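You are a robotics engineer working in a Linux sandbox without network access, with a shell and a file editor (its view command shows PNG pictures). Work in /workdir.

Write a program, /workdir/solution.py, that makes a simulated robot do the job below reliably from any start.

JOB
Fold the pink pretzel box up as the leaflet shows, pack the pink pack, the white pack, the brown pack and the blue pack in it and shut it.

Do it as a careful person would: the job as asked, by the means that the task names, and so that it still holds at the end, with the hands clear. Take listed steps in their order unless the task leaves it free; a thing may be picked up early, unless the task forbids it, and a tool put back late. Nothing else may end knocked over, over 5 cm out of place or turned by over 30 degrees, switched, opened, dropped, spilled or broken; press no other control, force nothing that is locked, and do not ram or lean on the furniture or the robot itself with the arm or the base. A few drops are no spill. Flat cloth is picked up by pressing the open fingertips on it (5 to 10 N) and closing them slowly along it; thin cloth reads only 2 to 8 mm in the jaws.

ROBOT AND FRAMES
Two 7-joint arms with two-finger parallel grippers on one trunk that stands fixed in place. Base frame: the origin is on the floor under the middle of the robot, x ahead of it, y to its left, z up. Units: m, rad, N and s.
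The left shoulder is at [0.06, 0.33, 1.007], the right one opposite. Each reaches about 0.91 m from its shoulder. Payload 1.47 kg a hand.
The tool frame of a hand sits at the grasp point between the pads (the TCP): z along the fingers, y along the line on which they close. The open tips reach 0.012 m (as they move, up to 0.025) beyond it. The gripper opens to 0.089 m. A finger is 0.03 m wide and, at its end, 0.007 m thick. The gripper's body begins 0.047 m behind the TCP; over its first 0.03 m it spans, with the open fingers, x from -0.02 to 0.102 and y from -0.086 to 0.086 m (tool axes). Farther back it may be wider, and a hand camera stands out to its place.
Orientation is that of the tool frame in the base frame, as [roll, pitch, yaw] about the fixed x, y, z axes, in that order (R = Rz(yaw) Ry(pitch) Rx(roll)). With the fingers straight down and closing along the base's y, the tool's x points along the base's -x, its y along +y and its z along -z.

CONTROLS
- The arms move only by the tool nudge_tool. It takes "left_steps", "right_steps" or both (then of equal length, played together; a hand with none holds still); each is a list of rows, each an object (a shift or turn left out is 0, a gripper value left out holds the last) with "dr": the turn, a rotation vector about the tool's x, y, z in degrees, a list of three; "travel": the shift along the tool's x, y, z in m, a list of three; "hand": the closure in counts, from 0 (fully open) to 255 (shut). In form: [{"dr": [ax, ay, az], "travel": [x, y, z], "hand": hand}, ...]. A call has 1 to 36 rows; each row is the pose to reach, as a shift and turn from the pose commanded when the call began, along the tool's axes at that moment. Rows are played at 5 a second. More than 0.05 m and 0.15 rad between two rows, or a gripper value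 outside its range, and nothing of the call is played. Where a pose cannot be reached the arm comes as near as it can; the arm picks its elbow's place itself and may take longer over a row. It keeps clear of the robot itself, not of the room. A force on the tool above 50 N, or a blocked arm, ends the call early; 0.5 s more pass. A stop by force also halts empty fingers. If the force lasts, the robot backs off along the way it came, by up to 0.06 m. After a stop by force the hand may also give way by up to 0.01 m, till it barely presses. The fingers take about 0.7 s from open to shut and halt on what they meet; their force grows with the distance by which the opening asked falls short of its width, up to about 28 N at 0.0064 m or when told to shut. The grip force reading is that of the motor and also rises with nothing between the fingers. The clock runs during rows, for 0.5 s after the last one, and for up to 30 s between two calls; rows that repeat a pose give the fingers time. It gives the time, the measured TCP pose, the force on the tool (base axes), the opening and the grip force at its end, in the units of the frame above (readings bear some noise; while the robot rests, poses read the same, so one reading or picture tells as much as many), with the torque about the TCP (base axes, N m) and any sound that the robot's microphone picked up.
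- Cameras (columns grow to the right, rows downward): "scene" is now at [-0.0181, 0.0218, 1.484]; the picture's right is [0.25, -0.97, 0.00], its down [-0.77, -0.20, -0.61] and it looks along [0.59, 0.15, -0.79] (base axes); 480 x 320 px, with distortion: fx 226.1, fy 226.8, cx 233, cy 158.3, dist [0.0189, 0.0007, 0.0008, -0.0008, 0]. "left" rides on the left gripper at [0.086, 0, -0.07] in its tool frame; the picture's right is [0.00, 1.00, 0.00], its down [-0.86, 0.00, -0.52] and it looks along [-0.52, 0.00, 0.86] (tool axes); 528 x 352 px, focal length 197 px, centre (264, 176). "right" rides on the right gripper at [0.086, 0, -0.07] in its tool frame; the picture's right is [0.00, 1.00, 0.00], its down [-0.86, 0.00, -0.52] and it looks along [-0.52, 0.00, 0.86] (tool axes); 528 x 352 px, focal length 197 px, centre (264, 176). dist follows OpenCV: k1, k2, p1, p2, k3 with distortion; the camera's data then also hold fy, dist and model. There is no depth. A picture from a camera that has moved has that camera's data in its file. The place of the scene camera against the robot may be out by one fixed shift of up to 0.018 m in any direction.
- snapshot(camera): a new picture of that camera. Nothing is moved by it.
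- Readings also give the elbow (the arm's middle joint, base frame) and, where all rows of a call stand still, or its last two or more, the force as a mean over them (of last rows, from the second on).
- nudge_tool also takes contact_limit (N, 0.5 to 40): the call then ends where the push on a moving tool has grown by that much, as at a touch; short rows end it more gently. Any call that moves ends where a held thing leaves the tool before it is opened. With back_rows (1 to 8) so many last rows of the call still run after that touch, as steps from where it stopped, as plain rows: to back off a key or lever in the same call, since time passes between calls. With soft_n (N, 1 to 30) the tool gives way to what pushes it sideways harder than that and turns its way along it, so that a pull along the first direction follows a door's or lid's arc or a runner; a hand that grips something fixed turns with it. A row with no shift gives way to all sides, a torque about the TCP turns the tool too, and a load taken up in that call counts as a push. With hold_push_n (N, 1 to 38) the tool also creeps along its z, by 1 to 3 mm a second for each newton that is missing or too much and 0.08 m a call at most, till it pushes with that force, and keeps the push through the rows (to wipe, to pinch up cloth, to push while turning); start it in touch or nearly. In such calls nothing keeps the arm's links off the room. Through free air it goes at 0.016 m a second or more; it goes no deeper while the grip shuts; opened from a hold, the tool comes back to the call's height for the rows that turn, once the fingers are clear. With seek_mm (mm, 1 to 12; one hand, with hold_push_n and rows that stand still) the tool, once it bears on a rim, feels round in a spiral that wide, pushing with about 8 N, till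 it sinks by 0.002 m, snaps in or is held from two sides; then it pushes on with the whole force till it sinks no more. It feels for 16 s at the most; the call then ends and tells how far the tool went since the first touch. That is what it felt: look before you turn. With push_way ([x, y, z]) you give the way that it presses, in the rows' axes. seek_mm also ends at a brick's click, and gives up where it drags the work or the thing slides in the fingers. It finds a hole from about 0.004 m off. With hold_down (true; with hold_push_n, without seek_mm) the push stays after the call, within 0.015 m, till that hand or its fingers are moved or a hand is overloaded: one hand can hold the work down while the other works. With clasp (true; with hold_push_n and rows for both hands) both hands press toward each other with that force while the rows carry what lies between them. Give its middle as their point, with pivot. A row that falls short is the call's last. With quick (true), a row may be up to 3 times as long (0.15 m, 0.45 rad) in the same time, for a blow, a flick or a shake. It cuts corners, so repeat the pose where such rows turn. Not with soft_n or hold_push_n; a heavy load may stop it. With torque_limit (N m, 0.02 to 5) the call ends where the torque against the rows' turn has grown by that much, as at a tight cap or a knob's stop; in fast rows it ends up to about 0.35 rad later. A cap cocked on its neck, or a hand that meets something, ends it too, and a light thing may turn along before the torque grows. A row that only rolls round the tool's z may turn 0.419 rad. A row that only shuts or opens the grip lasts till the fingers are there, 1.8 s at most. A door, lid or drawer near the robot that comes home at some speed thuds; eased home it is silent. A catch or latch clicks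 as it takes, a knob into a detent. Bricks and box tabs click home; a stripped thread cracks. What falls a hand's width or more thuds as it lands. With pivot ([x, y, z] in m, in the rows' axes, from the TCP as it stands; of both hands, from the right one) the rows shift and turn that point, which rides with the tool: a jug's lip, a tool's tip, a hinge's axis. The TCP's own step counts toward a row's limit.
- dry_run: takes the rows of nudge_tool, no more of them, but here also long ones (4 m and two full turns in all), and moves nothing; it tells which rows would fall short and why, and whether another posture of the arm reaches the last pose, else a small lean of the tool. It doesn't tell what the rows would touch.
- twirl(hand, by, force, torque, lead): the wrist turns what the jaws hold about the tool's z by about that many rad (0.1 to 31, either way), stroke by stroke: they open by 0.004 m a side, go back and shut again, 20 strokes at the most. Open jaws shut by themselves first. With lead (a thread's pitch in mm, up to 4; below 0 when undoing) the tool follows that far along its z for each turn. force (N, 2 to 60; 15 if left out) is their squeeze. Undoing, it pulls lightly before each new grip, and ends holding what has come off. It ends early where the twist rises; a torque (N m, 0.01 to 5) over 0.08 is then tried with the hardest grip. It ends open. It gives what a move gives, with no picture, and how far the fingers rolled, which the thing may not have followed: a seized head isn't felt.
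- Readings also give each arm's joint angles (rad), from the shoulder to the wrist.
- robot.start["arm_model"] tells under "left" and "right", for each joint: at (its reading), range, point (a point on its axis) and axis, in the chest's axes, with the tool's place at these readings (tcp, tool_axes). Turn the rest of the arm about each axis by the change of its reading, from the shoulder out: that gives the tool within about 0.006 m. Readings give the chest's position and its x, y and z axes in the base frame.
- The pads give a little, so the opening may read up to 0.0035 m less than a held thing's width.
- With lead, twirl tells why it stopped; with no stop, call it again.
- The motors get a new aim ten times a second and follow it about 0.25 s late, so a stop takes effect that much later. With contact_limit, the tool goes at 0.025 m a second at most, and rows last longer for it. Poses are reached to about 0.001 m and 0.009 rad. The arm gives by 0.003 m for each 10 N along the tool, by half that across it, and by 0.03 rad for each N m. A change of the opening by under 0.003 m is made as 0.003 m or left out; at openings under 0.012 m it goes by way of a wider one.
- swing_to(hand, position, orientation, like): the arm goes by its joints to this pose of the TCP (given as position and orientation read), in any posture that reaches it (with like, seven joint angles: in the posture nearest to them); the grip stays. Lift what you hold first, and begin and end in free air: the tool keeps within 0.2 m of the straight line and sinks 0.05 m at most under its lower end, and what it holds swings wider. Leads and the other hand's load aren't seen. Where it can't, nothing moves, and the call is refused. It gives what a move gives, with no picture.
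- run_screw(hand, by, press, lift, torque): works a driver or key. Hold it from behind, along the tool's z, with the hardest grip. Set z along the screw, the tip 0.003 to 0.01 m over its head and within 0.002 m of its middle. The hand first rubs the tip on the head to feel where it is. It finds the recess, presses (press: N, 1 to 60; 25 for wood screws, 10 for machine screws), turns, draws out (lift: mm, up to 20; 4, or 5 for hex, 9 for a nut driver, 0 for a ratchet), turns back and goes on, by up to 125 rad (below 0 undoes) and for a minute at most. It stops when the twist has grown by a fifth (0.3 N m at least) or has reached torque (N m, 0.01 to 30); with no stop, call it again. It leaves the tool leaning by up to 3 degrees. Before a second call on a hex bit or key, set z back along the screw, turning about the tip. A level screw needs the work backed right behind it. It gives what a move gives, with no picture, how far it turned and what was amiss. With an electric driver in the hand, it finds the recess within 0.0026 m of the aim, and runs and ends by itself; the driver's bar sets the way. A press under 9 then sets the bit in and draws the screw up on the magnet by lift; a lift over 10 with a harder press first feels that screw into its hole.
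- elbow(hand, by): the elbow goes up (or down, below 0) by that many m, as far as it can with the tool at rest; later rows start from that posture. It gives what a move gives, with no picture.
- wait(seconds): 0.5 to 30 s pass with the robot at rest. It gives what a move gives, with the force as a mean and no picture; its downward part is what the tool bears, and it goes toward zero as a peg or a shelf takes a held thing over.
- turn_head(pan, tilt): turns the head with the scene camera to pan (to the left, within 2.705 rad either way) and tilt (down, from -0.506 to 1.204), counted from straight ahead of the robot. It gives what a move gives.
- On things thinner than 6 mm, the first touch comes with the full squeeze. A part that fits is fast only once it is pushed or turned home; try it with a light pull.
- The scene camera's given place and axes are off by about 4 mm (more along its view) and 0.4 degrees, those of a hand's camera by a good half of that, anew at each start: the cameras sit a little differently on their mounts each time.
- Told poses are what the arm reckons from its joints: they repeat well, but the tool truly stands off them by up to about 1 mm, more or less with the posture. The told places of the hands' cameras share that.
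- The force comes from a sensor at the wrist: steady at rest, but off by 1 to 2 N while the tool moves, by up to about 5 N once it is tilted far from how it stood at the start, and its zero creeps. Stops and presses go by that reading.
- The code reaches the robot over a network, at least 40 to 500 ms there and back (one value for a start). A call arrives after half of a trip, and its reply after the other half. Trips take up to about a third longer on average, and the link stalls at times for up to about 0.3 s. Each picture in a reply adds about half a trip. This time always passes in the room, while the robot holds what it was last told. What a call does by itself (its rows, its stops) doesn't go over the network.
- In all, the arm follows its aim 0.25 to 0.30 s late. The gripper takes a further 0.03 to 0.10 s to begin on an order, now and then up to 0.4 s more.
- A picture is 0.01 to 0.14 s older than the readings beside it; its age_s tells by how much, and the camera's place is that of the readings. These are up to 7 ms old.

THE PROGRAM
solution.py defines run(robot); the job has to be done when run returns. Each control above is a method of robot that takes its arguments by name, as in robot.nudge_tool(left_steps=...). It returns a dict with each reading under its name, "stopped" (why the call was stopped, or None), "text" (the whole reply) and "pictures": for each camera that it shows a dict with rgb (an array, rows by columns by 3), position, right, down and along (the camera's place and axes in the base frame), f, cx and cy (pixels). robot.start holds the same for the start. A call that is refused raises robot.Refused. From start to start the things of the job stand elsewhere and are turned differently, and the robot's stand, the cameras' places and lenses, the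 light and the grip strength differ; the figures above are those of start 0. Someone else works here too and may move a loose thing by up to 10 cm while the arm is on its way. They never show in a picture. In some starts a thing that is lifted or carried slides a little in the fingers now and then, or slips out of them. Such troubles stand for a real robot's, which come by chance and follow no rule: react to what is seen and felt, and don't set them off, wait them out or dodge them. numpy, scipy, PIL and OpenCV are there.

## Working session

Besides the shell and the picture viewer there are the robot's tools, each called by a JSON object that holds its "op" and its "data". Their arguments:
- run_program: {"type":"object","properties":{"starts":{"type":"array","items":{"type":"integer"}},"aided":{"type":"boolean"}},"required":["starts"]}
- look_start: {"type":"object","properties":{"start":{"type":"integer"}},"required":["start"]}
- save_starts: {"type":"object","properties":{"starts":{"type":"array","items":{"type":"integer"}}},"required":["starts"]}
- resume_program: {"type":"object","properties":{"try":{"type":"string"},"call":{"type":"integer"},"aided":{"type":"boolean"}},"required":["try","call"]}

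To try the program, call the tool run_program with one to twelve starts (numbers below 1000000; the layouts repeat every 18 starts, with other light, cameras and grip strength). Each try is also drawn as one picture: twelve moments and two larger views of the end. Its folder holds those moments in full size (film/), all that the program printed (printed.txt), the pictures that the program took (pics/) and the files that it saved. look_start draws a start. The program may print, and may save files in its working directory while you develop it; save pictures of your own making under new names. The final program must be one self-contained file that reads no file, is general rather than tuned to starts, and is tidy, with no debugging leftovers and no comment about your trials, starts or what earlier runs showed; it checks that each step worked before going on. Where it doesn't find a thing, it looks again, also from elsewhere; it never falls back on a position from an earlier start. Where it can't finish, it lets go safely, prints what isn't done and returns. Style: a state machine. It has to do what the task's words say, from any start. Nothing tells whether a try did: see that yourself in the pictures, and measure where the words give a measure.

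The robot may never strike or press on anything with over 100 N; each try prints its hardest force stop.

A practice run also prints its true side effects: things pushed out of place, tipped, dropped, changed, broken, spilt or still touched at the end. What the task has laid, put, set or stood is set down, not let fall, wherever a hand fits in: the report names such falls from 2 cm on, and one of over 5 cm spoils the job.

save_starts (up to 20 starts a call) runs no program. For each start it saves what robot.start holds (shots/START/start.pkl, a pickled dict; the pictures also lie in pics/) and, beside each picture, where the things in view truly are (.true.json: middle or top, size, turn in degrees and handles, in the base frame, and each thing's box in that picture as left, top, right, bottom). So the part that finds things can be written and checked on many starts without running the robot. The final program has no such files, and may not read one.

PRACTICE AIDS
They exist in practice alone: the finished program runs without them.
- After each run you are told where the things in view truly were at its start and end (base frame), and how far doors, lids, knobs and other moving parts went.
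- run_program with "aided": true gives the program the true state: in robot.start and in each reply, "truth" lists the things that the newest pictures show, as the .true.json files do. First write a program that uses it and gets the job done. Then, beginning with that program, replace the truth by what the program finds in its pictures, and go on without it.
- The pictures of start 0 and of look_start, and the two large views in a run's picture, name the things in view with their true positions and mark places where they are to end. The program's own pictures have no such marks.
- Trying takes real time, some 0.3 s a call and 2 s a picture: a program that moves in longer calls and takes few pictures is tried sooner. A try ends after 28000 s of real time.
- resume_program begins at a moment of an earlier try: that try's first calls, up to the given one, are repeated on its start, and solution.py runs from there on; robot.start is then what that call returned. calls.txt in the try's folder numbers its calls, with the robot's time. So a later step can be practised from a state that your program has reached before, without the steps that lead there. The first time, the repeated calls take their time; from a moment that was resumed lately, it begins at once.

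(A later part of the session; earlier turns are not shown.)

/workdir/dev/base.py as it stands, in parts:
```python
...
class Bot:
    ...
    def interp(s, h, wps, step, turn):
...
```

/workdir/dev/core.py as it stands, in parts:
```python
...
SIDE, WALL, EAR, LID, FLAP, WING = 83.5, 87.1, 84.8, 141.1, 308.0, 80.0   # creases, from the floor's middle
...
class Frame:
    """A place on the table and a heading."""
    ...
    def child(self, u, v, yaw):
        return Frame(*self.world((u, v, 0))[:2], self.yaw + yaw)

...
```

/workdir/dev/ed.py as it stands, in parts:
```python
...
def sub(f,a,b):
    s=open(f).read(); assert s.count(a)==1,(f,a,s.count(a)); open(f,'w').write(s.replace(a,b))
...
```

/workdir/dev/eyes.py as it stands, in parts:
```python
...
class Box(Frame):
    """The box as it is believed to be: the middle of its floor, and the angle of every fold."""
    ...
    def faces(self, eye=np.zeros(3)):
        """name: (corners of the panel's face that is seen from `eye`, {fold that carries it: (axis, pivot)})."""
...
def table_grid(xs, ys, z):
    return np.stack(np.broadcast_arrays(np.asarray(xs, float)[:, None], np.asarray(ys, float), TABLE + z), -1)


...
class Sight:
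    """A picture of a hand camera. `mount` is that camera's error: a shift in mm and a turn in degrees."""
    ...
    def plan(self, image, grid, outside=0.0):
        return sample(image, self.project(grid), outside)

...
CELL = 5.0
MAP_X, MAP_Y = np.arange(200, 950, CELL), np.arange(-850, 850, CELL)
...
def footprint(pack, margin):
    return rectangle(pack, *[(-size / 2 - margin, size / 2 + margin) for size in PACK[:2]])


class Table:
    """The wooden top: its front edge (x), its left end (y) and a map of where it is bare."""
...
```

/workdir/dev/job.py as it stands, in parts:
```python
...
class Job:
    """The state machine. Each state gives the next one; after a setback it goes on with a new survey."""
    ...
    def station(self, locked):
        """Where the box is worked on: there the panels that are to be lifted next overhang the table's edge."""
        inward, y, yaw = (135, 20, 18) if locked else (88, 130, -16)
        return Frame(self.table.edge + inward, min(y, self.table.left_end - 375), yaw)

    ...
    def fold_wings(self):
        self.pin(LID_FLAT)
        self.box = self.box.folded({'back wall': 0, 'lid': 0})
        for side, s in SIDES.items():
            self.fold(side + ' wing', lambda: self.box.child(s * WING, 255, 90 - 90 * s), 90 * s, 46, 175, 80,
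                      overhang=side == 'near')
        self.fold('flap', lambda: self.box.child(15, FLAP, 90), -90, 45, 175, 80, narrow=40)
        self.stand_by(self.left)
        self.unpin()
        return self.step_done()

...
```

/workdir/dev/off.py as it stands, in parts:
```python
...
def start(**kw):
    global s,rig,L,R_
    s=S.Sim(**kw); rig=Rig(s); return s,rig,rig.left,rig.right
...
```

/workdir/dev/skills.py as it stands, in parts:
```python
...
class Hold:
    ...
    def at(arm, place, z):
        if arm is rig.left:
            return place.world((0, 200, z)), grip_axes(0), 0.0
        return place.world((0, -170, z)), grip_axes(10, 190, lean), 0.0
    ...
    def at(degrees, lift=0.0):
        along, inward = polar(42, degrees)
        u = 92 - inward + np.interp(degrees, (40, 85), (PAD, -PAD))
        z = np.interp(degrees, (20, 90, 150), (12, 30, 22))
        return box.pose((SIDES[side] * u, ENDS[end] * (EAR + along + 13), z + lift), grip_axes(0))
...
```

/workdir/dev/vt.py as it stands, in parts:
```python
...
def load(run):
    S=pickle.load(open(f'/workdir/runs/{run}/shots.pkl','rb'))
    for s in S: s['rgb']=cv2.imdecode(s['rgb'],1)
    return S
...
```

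```bash
cd /workdir && cat dev/dbg.py; cat dev/reach.py; cat dev/mk.sh; cat dev/lg.sh; cat dev/ed.py; ls runs | tail -12; nproc
```

```text
# ================================================================ debugging wrapper (not in the final program)
import pickle, traceback, sys, time
np.set_printoptions(suppress=True, precision=1, linewidth=200)
TEXTS = open('texts.txt', 'w'); LOG = open('log.txt', 'w'); SEEN = {}; SHOTS = []; J = [None]; CALLS = [0]
NAMES = {'left side': 'near side', 'right side': 'far side', 'lid flap': 'flap', 'left lid wing': 'near wing', 'right lid wing': 'far wing',
         **{f'{a} {e} ear': f'{b} {e} ear' for a, b in (('left', 'near'), ('right', 'far')) for e in ENDS}}
def log(*a): print(*a, file=LOG, flush=True)
def short(n): return ''.join(w[0] for w in n.split()) if ' ' in n else n[:2]
def truth():
    return {NAMES.get(n, n): t for t in J[0].rig.reply.get('truth', []) for n in [t['name'].replace('pink pretzel box ', '')]}
def true_pose():
    T = truth()
    if 'pink pretzel box' not in T: return None
    t = T['pink pretzel box']; A = [(0, 0)]; B = [t['centre'][:2]]
    for n, uv in (('back wall', (0, WALL)), ('front wall', (0, -WALL)), ('far side', (SIDE, 0)), ('near side', (-SIDE, 0))):
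        if n in T: A.append(uv); B.append(T[n]['pivot'][:2])
    A = np.array(A, float) @ (1, 1j); B = np.array(B) * 1000 @ (1, 1j)
    r = np.vdot(A - A.mean(), B - B.mean()); r = r / abs(r) if len(A) > 2 else np.exp(1j * math.radians(t['yaw'])); c = B.mean() - r * A.mean()
    return Frame(c.real, c.imag, math.degrees(np.angle(r)))
def changes():
    out = []
    for n, t in truth().items():
        if 'now' in t and n in PANELS and abs(t['now'] - SEEN.get(n, 0)) > 2.5: SEEN[n] = t['now']; out.append(f"{short(n)}={t['now']:.0f}")
    return ' '.join(out)
def fr(f): return 'None' if f is None else f'[{f.x:.0f} {f.y:.0f} {f.yaw:.1f}]'
_call = Rig.call
def call(self, control, **a):
    CALLS[0] += 1
    if control in ('nudge_tool', 'swing_to'): who = sys._getframe(2).f_code.co_name + '<' + sys._getframe(3).f_code.co_name
    r = _call(self, control, **a)
    print(f'#{CALLS[0]}', control, ' | '.join(l for l in r.get('text', '').splitlines() if not re.match(r'(left|right)_|chest|head|time_s|\w+ joints allow', l))[:700], file=TEXTS, flush=True)
    if control in ('nudge_tool', 'swing_to'):
        arm = self.left if 'left_steps' in a or a.get('hand') == 'left' else self.right; b = J[0].box
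        log(f"   #{CALLS[0]} t{r['time_s']:.0f} {arm.hand[0]} {who} {b.local(arm.tip)} F{arm.force @ b.axes} w{arm.opening:.1f}", changes(), (r['stopped'] or '')[:90], r.get('heard') or '')
        r.pop('heard', None)
    return r
Rig.call = call
_look = Arm.look
def look(self):
    s = _look(self); p = self.rig.reply['pictures'][self.hand]; s.index = len(SHOTS)
    SHOTS.append(dict({k: v for k, v in p.items() if k != 'rgb'}, rgb=cv2.imencode('.png', np.asarray(p['rgb'], np.uint8))[1], hand=self.hand, mount=self.mount.copy(),
                      truth=self.rig.reply.get('truth'), box=(J[0].box.x, J[0].box.y, J[0].box.yaw, dict(J[0].box.angles)), call=CALLS[0]))
    return s
Arm.look = look
_fit = fit_box
def fit_box(box, sights, loose=(), *a, **k):
    b = _fit(box, sights, loose, *a, **k); t = true_pose(); T = truth()
    log('  FIT', [s.index for s in sights], fr(b), [int(n) for n in getattr(b, 'agreement', ())], 'err', '' if not (b and t) else f'{t.local(b.origin)[:2]} {b.yaw - t.yaw:.1f}',
        ' '.join(f"{short(n)}={b.angles[n]:.0f}" + (f"({T[n]['now']:.0f})" if n in T else '') for n in loose) if b else fr(t), changes())
    return b
_read = read_fold
def read_fold(box, sights, name):
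    b = _read(box, sights, name); T = truth(); log('  READ', [s.index for s in sights], name, b.angles[name], T[name]['now'] if name in T else ''); return b
_refine = refine_pack
def refine_pack(sight, box, place, *a):
    p = _refine(sight, box, place, *a); ts = [Frame(t['centre'][0] * 1000, t['centre'][1] * 1000, t['yaw'] + 90) for n, t in truth().items() if n.endswith('pack')]
    t = min(ts, key=place.distance) if ts else None; log('  PACK', sight.index, 'guess', fr(place), 'seen', fr(p), 'true', fr(t)); return p
_stowed = find_stowed
def find_stowed(sight, box):
    ps = _stowed(sight, box); loc = lambda p: f'[{box.local(p.origin)[0]:.0f} {box.local(p.origin)[1]:.0f} {(p.yaw - box.yaw + 45) % 180 - 45:.0f}]'
    ts = [Frame(t['centre'][0] * 1000, t['centre'][1] * 1000, t['yaw'] + 90) for n, t in truth().items() if n.endswith('pack')]
    log('  STOWED', sight.index, *map(loc, ps), 'true', *[loc(t) for t in ts if t.distance(box) < 110]); return ps
def staged(name):
    f = getattr(Job, name)
    def g(self):
        j = self; log(f"STATE {name} #{CALLS[0]} t{self.rig.reply['time_s']:.0f}")
        pickle.dump(dict(todo=j.todo, to_stow=j.to_stow, box=(j.box.x, j.box.y, j.box.yaw, j.box.angles), table=j.table and vars(j.table), packs={n: (p.x, p.y, p.yaw) for n, p in j.packs.items()},
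                         hold=[k for k, v in globals().items() if isinstance(v, Hold) and v is j.hold], calibrated=j.calibrated, state=name, model={k: j.rig.robot.start[k] for k in ('arm_model', 'chest position')},
                         arms=[(a.aim, a.aim_axes, a.width, a.zero, a.mount, a.strained) for a in (j.left, j.right)]), open(f'state_{CALLS[0]}_{name}.pkl', 'wb'))
        if name in STOP_AT: return None
        try: out = f(self)
        except Setback as e: 
            log('SETBACK', name, e); FAILS.append(1)
            if len(FAILS) > MAX_FAILS: print('ABORT', name, e); return None
            raise
        if name == 'survey': log('  table', j.table.edge, j.table.left_end, {n: fr(p) for n, p in j.packs.items()}, j.left.mount, j.right.mount)
        return out
    g.__name__ = name; setattr(Job, name, g)
FAILS = []; STOP_AT = (); MAX_FAILS = 2; RESUME = None
for n in ('survey', 'clear', 'align', *STEPS): staged(n)
def run(robot):
    s = RESUME and pickle.loads(RESUME)
    if s: robot.start.update(s['model']); CALLS[0] = RESUME_CALL
    j = J[0] = Job(robot)
    if s:
        j.todo, j.to_stow, j.box, j.calibrated = s['todo'], s['to_stow'], Box(*s['box']), s['calibrated']
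        if s['table']: j.table = Table.__new__(Table); vars(j.table).update(s['table'])
        j.packs = {n: Frame(*p) for n, p in s['packs'].items()}; j.hold = globals()[s['hold'][0]] if s['hold'] else None
        for a, v in zip((j.left, j.right), s['arms']): a.aim, a.aim_axes, a.width, a.zero, a.mount, a.strained = v
        first = [getattr(j, s['state'])]; survey = j.survey
        def entry():
            if first: return first.pop()()
            return survey()
        entry.__name__ = 'survey'; j.survey = entry
    try: j.run()
    except Exception: log(traceback.format_exc()); print(traceback.format_exc()[-400:])
    pickle.dump(SHOTS, open('shots.pkl', 'wb')); log('END', j.rig.reply['time_s'], j.todo)
# dry-runs every state with a perfect mock robot and reports joint margins by my own IK
import pickle,sys,collections
for f in ('core','eyes','skills','job'): exec(open(f'/workdir/dev/{f}.py').read())
st=pickle.load(open('/workdir/shots/7/start.pkl','rb'))
def require(*a): pass
class Mock:
    Refused=KeyError
    def __init__(s): s.start=dict(st); s.r={k:v for k,v in st.items()}; s.out=collections.OrderedDict()
    def put(s,h,p,R,w=None,check=True):
        s.r[h+'_position']=p/1000; s.r[h+'_orientation']=Rotation.from_matrix(R).as_euler('xyz')
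        if w is not None: s.r[h+'_width']=w/1000
        if not check: return
        K=getattr(job,h).kinematics; q,ok=K.inverse(p,R); f=sys._getframe(2); names=[]
        while f: names.append(f.f_code.co_name); f=f.f_back
        names=[n for n in names if n not in('call','move','lower','travel','press','withdraw','glide','<module>','move_both','settle_on','apply')]
        m=np.minimum(q-K.range[:,0],K.range[:,1]-q); o=s.out.setdefault((h[0],names[0],names[-1]),[9,0,9,9])
        if m.min()<o[0]: o[0],o[1]=m.min(),m.argmin()+1
        o[2]=min(o[2],abs(q[5])); o[3]=min(o[3],q[3])
    def nudge_tool(s,**a):
        for h in('left','right'):
            if h+'_steps' in a:
                p=np.array(s.r[h+'_position'])*1000; R=Rotation.from_euler('xyz',s.r[h+'_orientation']).as_matrix(); rows=a[h+'_steps']
                for i,r in enumerate(rows): s.put(h,p+R@np.array(r['travel'])*1000,R@turn(r['dr'],1),OPEN*(1-r['hand']/255),check=(len(rows)-1-i)%2==0)
        return s.r
    def swing_to(s,hand,position,orientation,like): s.put(hand,np.array(position)*1000,Rotation.from_euler('xyz',orientation).as_matrix()); return s.r
    def elbow(s,**a): return s.r
Arm.look=lambda s:None
def fit_box(box,*a,**k): return box
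def read_fold(box,s,name): return box.folded({name:90})
def find_stowed(*a): return []
for edge,yl in eval(sys.argv[1]):
    m=Mock(); job=Job(m); job.table=Table.__new__(Table); job.table.edge,job.table.left_end=edge,yl
    job.box=job.box.at(job.station(False))
    for step in ('fold_sides','fold_ears','raise_front','lock_front','raise_back','fold_wings','fill','shut'):
        if step=='raise_back': job.align(); job.box=job.box.at(job.station(True))
        if step=='fill':
            for n,(spot,push,behind) in STOWAGE.items(): g=job.box.child(*spot); job.right.travel(Grip(0,behind).pose(g,66,50)); set_pack_down(job.right,g,Grip(0,behind)); push and push_pack(job.right,g,push)
            job.look_inside(); job.todo.pop(0); continue
        if step=='shut': job.box=job.box.folded({'lid':0})
        getattr(job,step)()
    print(edge,yl)
    for k,o in m.out.items():
        if o[0]<0.13 or o[2]<0.22 or o[3]<0.9: print('  ',*k,f'margin {o[0]:.2f} (j{o[1]}) q6 {o[2]:.2f} q4min {o[3]:.2f}')
#!/bin/bash
# mk.sh final | mk.sh ["extra python"] [state pickle]
cd /workdir; cat dev/core.py dev/eyes.py dev/skills.py dev/job.py > solution.py
if [ "$1" != final ]; then cat dev/dbg.py >> solution.py; printf '%s\n' "$1" >> solution.py
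  if [ -n "$2" ]; then python3 -c "import sys,re;f=sys.argv[1];print('RESUME =',open(f,'rb').read());print('RESUME_CALL =',re.search(r'state_(\d+)',f).group(1))" $2 >> solution.py; fi
fi
python3 -c "import ast;ast.parse(open('solution.py').read())"
#!/bin/bash
# lg.sh RUN [from-call [to-call]] : summary, or every line between two calls
f=/workdir/runs/$1/log.txt
if [ -z "$2" ]; then grep -E "^(STATE|SETBACK|END|[A-Za-z]*Error)|None" $f | awk '/^STATE/{printf "%s%s ", $2, $3; next}{print "\n" $0}' | cut -c1-900; echo
else awk -v a=$2 -v b=${3:-99999} '{if(match($0,/#[0-9]+/))n=substr($0,RSTART+1,RLENGTH-1)+0} n>=a&&n<=b' $f | grep -vE "travel<|withdraw<" | sed -E 's/ +/ /g; s/\[ /[/g; s/stopped in row/STOP/; s/the force on the tool changed.*//' | cut -c1-200; fi
c='dev/core.py'; k='dev/skills.py'; j='dev/job.py'; e='dev/eyes.py'; d='dev/dbg.py'
def sub(f,a,b):
    s=open(f).read(); assert s.count(a)==1,(f,a,s.count(a)); open(f,'w').write(s.replace(a,b))
def between(f,a,b,new):
    s=open(f).read(); assert s.count(a)==1,(f,a,s.count(a)); i=s.index(a); m=s.index(b,i+1) if b else len(s); open(f,'w').write(s[:i]+new+s[m:])
054_start7
055_start7
056_start7
057_start7
058_start7
059_start7
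060_start0
060_start1
060_start3
060_start5
061_start3
062_start3
2
```

```bash
cd /workdir && sed -i "s/if step=='raise_back': job.align(); job.box=job.box.at(job.station(True))/if step=='raise_back': job.unpin(); job.box=job.box.at(job.station(True))/" dev/reach.py && time python3 dev/reach.py "[(280,450),(280,660),(360,550),(450,450),(450,660)]" 2>&1 | tail -80
```

```text
Traceback (most recent call last):
  File "/workdir/dev/reach.py", line 37, in <module>
    for n,(spot,push,behind) in STOWAGE.items(): g=job.box.child(*spot); job.right.travel(Grip(0,behind).pose(g,66,50)); set_pack_down(job.right,g,Grip(0,behind)); push and push_pack(job.right,g,push)
                                                                         ~~~~~~~~~~~~~~~~^^^^^^^^^^^^^^^^^^^^^^^^^^^^^^
  File "<string>", line 258, in travel
  File "<string>", line 291, in call
  File "/workdir/dev/reach.py", line 25, in swing_to
    def swing_to(s,hand,position,orientation,like): s.put(hand,np.array(position)*1000,Rotation.from_euler('xyz',orientation).as_matrix()); return s.r
                                                    ~~~~~^^^^^^^^^^^^^^^^^^^^^^^^^^^^^^^^^^^^^^^^^^^^^^^^^^^^^^^^^^^^^^^^^^^^^^^^^^^^^^^^^
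  File "/workdir/dev/reach.py", line 16, in put
    m=np.minimum(q-K.range[:,0],K.range[:,1]-q); o=s.out.setdefault((h[0],names[0],names[-1]),[9,0,9,9])
                                                                          ~~~~~^^^
IndexError: list index out of range
real	0m0.996s
user	0m1.073s
sys	0m0.057s
```

```bash
cd /workdir && sed -i "s/names=\[n for n in names if n not in('call','move','lower','travel','press','withdraw','glide','<module>','move_both','settle_on','apply')\]/names=[n for n in names if n not in('call','move','lower','travel','press','withdraw','glide','<module>','move_both','settle_on','apply')] or ['main']/" dev/reach.py && time python3 dev/reach.py "[(280,450),(280,660),(360,550),(450,450),(450,660)]" 2>&1 | tail -80
```

```text
280 450
   r pin fold_sides margin 0.58 (j4) q6 0.21 q4min 2.43
   l fold_panel fold_sides margin 0.20 (j4) q6 0.17 q4min 2.07
   l fold_ear fold_ears margin 0.08 (j4) q6 0.42 q4min 2.07
   r unpin fold_ears margin 0.58 (j4) q6 0.21 q4min 2.43
   r scoop raise_front margin 0.17 (j4) q6 0.06 q4min 2.22
   r roll_inner_wall lock_front margin 0.21 (j4) q6 0.20 q4min 2.33
   l raise_back_wall raise_back margin 0.07 (j4) q6 0.87 q4min 2.22
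   l fold_panel fold_wings margin -0.05 (j4) q6 0.22 q4min 2.50
   l fold fold_wings margin 0.11 (j4) q6 0.75 q4min 2.52
280 660
   r pin fold_sides margin 0.71 (j4) q6 0.16 q4min 2.28
   l fold_panel fold_sides margin 0.08 (j4) q6 0.14 q4min 2.17
   l fold_ear fold_ears margin 0.02 (j4) q6 0.43 q4min 2.13
   r unpin fold_ears margin 0.71 (j4) q6 0.16 q4min 2.29
   r scoop raise_front margin 0.30 (j4) q6 0.03 q4min 2.03
   r roll_inner_wall lock_front margin 0.28 (j4) q6 0.17 q4min 2.17
   l press_tabs lock_front margin 0.09 (j4) q6 0.37 q4min 2.73
   l stand_by raise_back margin 0.10 (j4) q6 0.55 q4min 2.62
   l raise_back_wall raise_back margin 0.07 (j4) q6 0.87 q4min 2.22
   l fold_panel fold_wings margin -0.05 (j4) q6 0.22 q4min 2.50
   l fold fold_wings margin 0.11 (j4) q6 0.75 q4min 2.52
360 550
   l fold_panel fold_sides margin 0.32 (j4) q6 0.18 q4min 1.86
   r scoop raise_front margin 0.50 (j4) q6 0.12 q4min 1.84
   l fold_panel fold_wings margin 0.20 (j4) q6 0.19 q4min 2.22
450 450
450 660
   r straighten_side lock_front margin 0.85 (j4) q6 0.77 q4min 0.80
real	0m3.924s
user	0m4.091s
sys	0m0.040s
```

```bash
cd /workdir && cat dev/vt.py | head -60; ls shots/0 shots/0/pics; python3 - <<'E'
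import json,glob
for s in range(18):
    T={}
    for f in glob.glob(f'shots/{s}/pics/*.true.json'):
        d=json.load(open(f))
        for t in (d if isinstance(d,list) else d.get('things',d)):
            T[t['name']]=t
    print(s,[(n,[int(x*1000) for x in t['centre'][:2]]) for n,t in T.items() if 'centre' in t and not n.startswith('pink pretzel box ')])
E
```

```text
import pickle,time,json
exec(open('/workdir/dev/core.py').read()); exec(open('/workdir/dev/eyes.py').read())
np.set_printoptions(precision=2,suppress=True,linewidth=150)
def true_box(T):
    P='pink pretzel box'; A=[(0,0)]; B=[T[P]['centre'][:2]]
    for n,uv in (('lid',(0,224.6)),('lid flap',(0,330.5)),('back wall',(0,114.1)),('front wall',(0,-114.1)),('wall top',(0,-143.5)),('left side',(-110.5,0)),('right side',(110.5,0))):
        if P+' '+n in T and abs(T[P+' '+n]['centre'][2]-.741)<.0015: A.append(uv); B.append(T[P+' '+n]['centre'][:2])
    A=np.array(A,float)@(1,1j); B=np.array(B)*1000@(1,1j)
    r=np.vdot(A-A.mean(),B-B.mean()); r=r/abs(r) if len(A)>1 else np.exp(1j*math.radians(T[P]['yaw'])); c=B.mean()-r*A.mean()
    return Box(c.real,c.imag,math.degrees(np.angle(r)))
def draw(s,pic,box,scale=2):
    im=cv2.resize(np.asarray(pic['rgb'],np.uint8)[...,::-1],None,fx=scale,fy=scale,interpolation=cv2.INTER_CUBIC)
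    for c,_ in box.faces().values():
        cv2.polylines(im,[np.round(np.clip((s.project(c)+.5)*scale-.5,-4000,4000)*16).astype(np.int32)],True,(0,255,0),1,cv2.LINE_AA,4)
    return im
NAMES = {'left side': 'near side', 'right side': 'far side', 'lid flap': 'flap', 'left lid wing': 'near wing', 'right lid wing': 'far wing',
         **{f'{a} {e} ear': f'{b} {e} ear' for a, b in (('left', 'near'), ('right', 'far')) for e in ENDS}}
def load(run):
    S=pickle.load(open(f'/workdir/runs/{run}/shots.pkl','rb'))
    for s in S: s['rgb']=cv2.imdecode(s['rgb'],1)
    return S
def tbox(s):
    T={NAMES.get(n,n):t for t in s['truth'] for n in [t['name'].replace('pink pretzel box ','')]}
    if 'pink pretzel box' not in T: return None
    t=T['pink pretzel box']; A=[(0,0)]; B=[t['centre'][:2]]
    for n, uv in (('back wall', (0, WALL)), ('front wall', (0, -WALL)), ('far side', (SIDE, 0)), ('near side', (-SIDE, 0))):
        if n in T: A.append(uv); B.append(T[n]['pivot'][:2])
    A = np.array(A, float) @ (1, 1j); B = np.array(B) * 1000 @ (1, 1j)
    r = np.vdot(A - A.mean(), B - B.mean()); r = r / abs(r) if len(A) > 2 else np.exp(1j * math.radians(t['yaw'])); c = B.mean() - r * A.mean()
    return Box(c.real, c.imag, math.degrees(np.angle(r)), {**s['box'][3], **{n:t['now'] for n,t in T.items() if n in PANELS}})
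shots/0:
pics
start.pkl

shots/0/pics:
000_left.json
000_left.png
000_left.true.json
000_right.json
000_right.png
000_right.true.json
000_scene.json
000_scene.png
000_scene.true.json
0 [('pink pretzel box', [529, 304]), ('pink pack', [572, 51]), ('white pack', [582, -62]), ('brown pack', [721, 142]), ('blue pack', [457, -44])]
1 [('pink pretzel box', [543, 95]), ('pink pack', [421, -138]), ('white pack', [395, -265]), ('brown pack', [649, -163]), ('blue pack', [591, -254])]
2 [('pink pretzel box', [475, 174]), ('pink pack', [480, -75]), ('white pack', [436, -156]), ('brown pack', [651, -46]), ('blue pack', [625, -168]), ('white tray', [560, -340])]
3 [('pink pretzel box', [634, 120]), ('pink pack', [531, -150]), ('white pack', [539, -263]), ('brown pack', [728, -155]), ('blue pack', [699, -234]), ('white tray', [660, -440])]
4 [('pink pretzel box', [502, 188]), ('pink pack', [423, -148]), ('white pack', [672, -209]), ('brown pack', [612, -57]), ('blue pack', [563, -175]), ('white tray', [510, -340])]
5 [('pink pretzel box', [558, 169]), ('pink pack', [460, -17]), ('white pack', [556, -144]), ('brown pack', [683, -51]), ('blue pack', [785, -77]), ('white tray', [610, -340])]
6 [('pink pretzel box', [459, 251]), ('pink pack', [372, 11]), ('white pack', [387, -109]), ('brown pack', [482, -25]), ('blue pack', [652, -30])]
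7 [('pink pretzel box', [465, 55]), ('pink pack', [476, -217]), ('white pack', [384, -176]), ('brown pack', [593, -194]), ('blue pack', [692, -148])]
8 [('pink pretzel box', [536, 234]), ('pink pack', [474, -59]), ('white pack', [383, -72]), ('brown pack', [671, -30]), ('blue pack', [574, -84]), ('white tray', [510, -290])]
9 [('pink pretzel box', [651, 226]), ('pink pack', [546, -30]), ('white pack', [514, -149]), ('brown pack', [701, -31]), ('blue pack', [763, -177]), ('white tray', [610, -340])]
10 [('pink pretzel box', [629, 169]), ('pink pack', [518, -25]), ('white pack', [562, -132]), ('brown pack', [778, -45]), ('blue pack', [679, -76])]
11 [('pink pretzel box', [621, 111]), ('pink pack', [538, -141]), ('white pack', [549, -273]), ('brown pack', [664, -190]), ('blue pack', [861, -199])]
12 [('pink pretzel box', [588, 145]), ('pink pack', [589, -124]), ('white pack', [472, -207]), ('brown pack', [688, -203]), ('blue pack', [496, -88]), ('white tray', [610, -390])]
13 [('pink pretzel box', [550, 248]), ('pink pack', [359, -121]), ('white pack', [414, -5]), ('brown pack', [610, -23]), ('blue pack', [712, -66]), ('white tray', [510, -290])]
14 [('pink pretzel box', [551, 180]), ('pink pack', [446, -63]), ('white pack', [490, -170]), ('brown pack', [607, -93]), ('blue pack', [719, -133]), ('white tray', [610, -340])]
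15 [('pink pretzel box', [648, 245]), ('pink pack', [540, 2]), ('white pack', [547, -119]), ('brown pack', [683, -26]), ('blue pack', [714, -120]), ('white tray', [660, -290])]
16 [('pink pretzel box', [611, 210]), ('pink pack', [526, -1]), ('white pack', [544, -120]), ('brown pack', [709, -10]), ('blue pack', [692, -115]), ('white tray', [660, -290])]
17 [('pink pretzel box', [508, 119]), ('pink pack', [435, -62]), ('white pack', [459, -189]), ('brown pack', [732, -89]), ('blue pack', [629, -99]), ('white tray', [560, -340])]
```

```bash
cd /workdir && cat > /tmp/tb.py <<'E'
exec(open('/workdir/dev/vt.py').read())
ims=[]
for s in range(18):
    st=pickle.load(open(f'/workdir/shots/{s}/start.pkl','rb'))
    S=[Sight(st['pictures'][c],np.zeros(6)) for c in ('scene','left','right')]
    try: t=Table(S); print(s,t.edge,t.left_end)
    except Exception as e: print(s,e)
    if s in (6,8,13,1):
        g=table_grid(np.arange(850,150,-2.0),np.arange(750,-650,-2.0),0)
        ims.append(S[0].plan(np.asarray(st['pictures']['scene']['rgb'],np.uint8),g)[...,::-1])
cv2.imwrite('/tmp/a.png',np.vstack([np.hstack(ims[:2]),np.hstack(ims[2:])]))
E
python3 /tmp/tb.py
```

```text
0 379.0 658.0
1 285.0 471.0
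2 337.0 574.0
3 442.0 462.0
4 280.0 556.0
5 376.0 566.0
6 274.0 606.0
7 342.0 463.0
8 293.0 622.0
9 371.0 560.0
10 421.0 621.0
11 428.0 462.0
12 375.0 517.0
13 281.0 609.0
14 376.0 556.0
15 413.0 621.0
16 438.0 618.0
17 335.0 570.0
```

View /tmp/a.png

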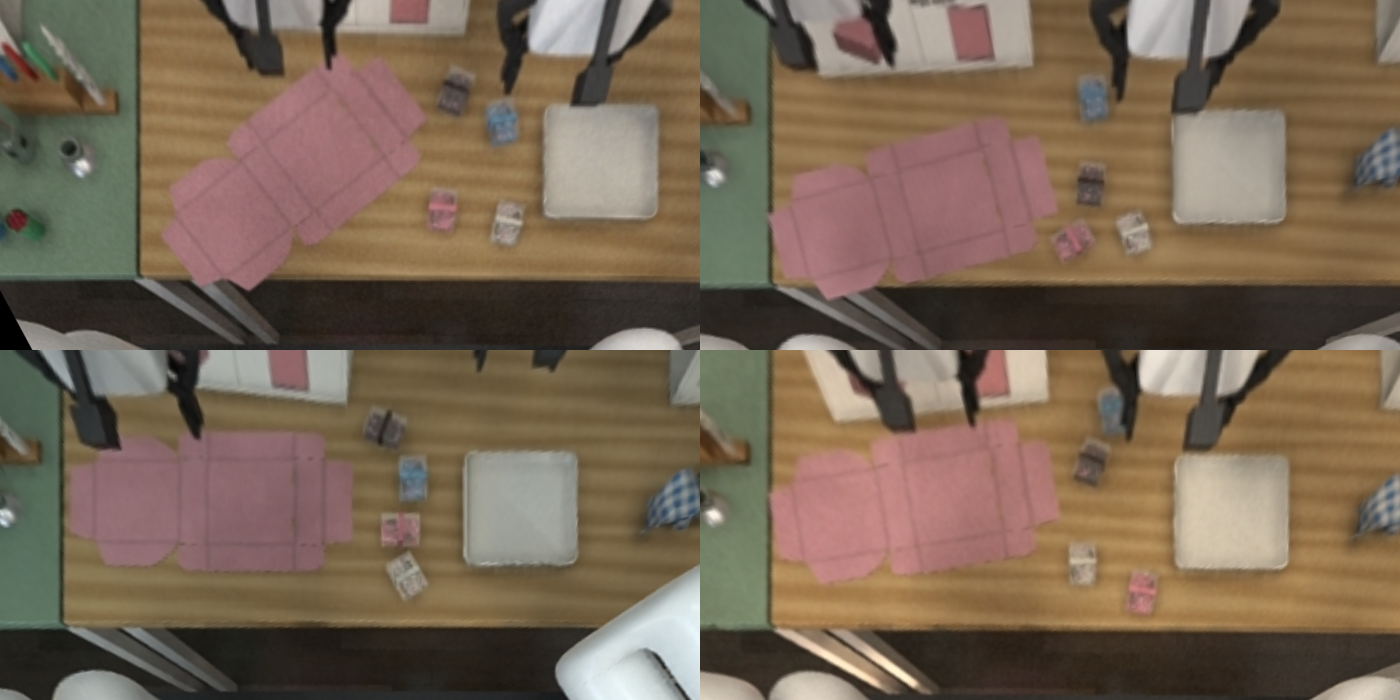

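```bash
cd /workdir && python3 - <<'E'
exec(open('dev/ed.py').read())
sub(j,"""        return Frame(self.table.edge + inward, min(y, self.table.left_end - 375), yaw)""",
"""        y -= np.interp(self.table.edge, (270, 380), (50, 0))         # the left hand cannot work close to its shoulder
        return Frame(self.table.edge + inward, np.clip(y, self.table.left_end - 650, self.table.left_end - 375), yaw)""")
sub(j,"self.box.child(s * WING, 255, 90 - 90 * s)","self.box.child(s * WING, 248, 90 - 90 * s)")
E
python3 dev/reach.py "[(272,460),(272,620),(335,570),(450,450),(440,620)]" 2>&1 | tail -80
```

```text
272 460
   r pin fold_sides margin 0.58 (j4) q6 0.19 q4min 2.43
   l fold_panel fold_sides margin 0.16 (j4) q6 0.16 q4min 2.11
   l fold_ear fold_ears margin 0.04 (j4) q6 0.42 q4min 2.10
   r unpin fold_ears margin 0.58 (j4) q6 0.20 q4min 2.43
   r scoop raise_front margin 0.16 (j4) q6 0.05 q4min 2.22
   r roll_inner_wall lock_front margin 0.18 (j4) q6 0.19 q4min 2.34
   l scoop raise_back margin 0.11 (j4) q6 0.60 q4min 2.37
   l raise_back_wall raise_back margin 0.10 (j4) q6 0.84 q4min 2.11
   l fold_panel fold_wings margin 0.06 (j4) q6 0.23 q4min 2.49
   l swing_lid_over shut margin 0.09 (j4) q6 0.26 q4min 2.29
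272 620
   r pin fold_sides margin 0.58 (j4) q6 0.19 q4min 2.43
   l fold_panel fold_sides margin 0.16 (j4) q6 0.16 q4min 2.11
   l fold_ear fold_ears margin 0.04 (j4) q6 0.42 q4min 2.10
   r unpin fold_ears margin 0.58 (j4) q6 0.20 q4min 2.43
   r scoop raise_front margin 0.16 (j4) q6 0.05 q4min 2.22
   r roll_inner_wall lock_front margin 0.18 (j4) q6 0.19 q4min 2.34
   l scoop raise_back margin 0.11 (j4) q6 0.60 q4min 2.37
   l raise_back_wall raise_back margin 0.10 (j4) q6 0.84 q4min 2.11
   l fold_panel fold_wings margin 0.06 (j4) q6 0.23 q4min 2.49
   l swing_lid_over shut margin 0.09 (j4) q6 0.26 q4min 2.29
335 570
   l fold_panel fold_sides margin 0.28 (j4) q6 0.17 q4min 1.93
   r scoop raise_front margin 0.39 (j4) q6 0.10 q4min 1.98
   l fold_panel fold_wings margin 0.17 (j4) q6 0.20 q4min 2.29
450 450
440 620
   r scoop raise_front margin 0.72 (j4) q6 0.21 q4min 1.59
```

```bash
cd /workdir && cat > /tmp/pk.py <<'E'
import glob,re,sys
for f in ('core','eyes','skills','job'): exec(open(f'/workdir/dev/{f}.py').read())
import pickle
ims=[]
for run in sys.argv[1:]:
    fs=sorted(glob.glob(f'/workdir/runs/{run}/state_*.pkl'),key=lambda f:int(re.search(r'state_(\d+)',f).group(1)))
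    first=pickle.load(open([f for f in fs if 'clear' in f][0],'rb')); last=pickle.load(open([f for f in fs if 'align' in f][0],'rb'))
    im=cv2.cvtColor((first['table']['bare']*90+40).astype(np.uint8),cv2.COLOR_GRAY2BGR); im=cv2.resize(im,None,fx=3,fy=3,interpolation=cv2.INTER_NEAREST)
    px=lambda p:np.round(((p[:,1::-1]-(MAP_Y[0],MAP_X[0]))/CELL+.5)*3).astype(np.int32)
    J=Job.__new__(Job); J.table=Table.__new__(Table); vars(J.table).update(first['table'])
    for lk,col in ((False,(200,100,200)),(True,(0,200,200))):
        for c,_ in Box(0,0,0).at(J.station(lk)).faces().values(): cv2.polylines(im,[px(c)],True,col)
    for st,col in ((first,(0,0,255)),(last,(0,255,0))):
        for n,p in st['packs'].items(): cv2.polylines(im,[px(footprint(Frame(*p),0))],True,col)
    im=np.ascontiguousarray(im[::-1,::-1][40:,100:-60]); cv2.putText(im,run,(10,20),0,.6,(255,255,255)); ims.append(im)
    print(run,{n:[int(x) for x in p] for n,p in last['packs'].items()})
while len(ims)%2: ims.append(ims[0]*0)
cv2.imwrite('/tmp/a.png',np.vstack([np.hstack(ims[i:i+2]) for i in range(0,len(ims),2)]))
E
cp /tmp/pk.py dev/pk.py; python3 dev/pk.py 060_start0 060_start1 060_start3 060_start5
```

```text
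060_start0 {'white': [475, -425, 90], 'pink': [620, -425, -90], 'brown': [490, -565, 0], 'blue': [444, -207, 0]}
060_start1 {'blue': [590, -252, 10], 'pink': [345, -385, 0], 'brown': [545, -635, 90], 'white': [395, -260, 170]}
060_start3 {'white': [539, -260, 90], 'pink': [495, -400, 0], 'blue': [699, -232, 170], 'brown': [729, -155, 10]}
060_start5 {'white': [645, -175, 90], 'blue': [475, -515, 40], 'pink': [445, -215, 0], 'brown': [545, -190, 0]}
```

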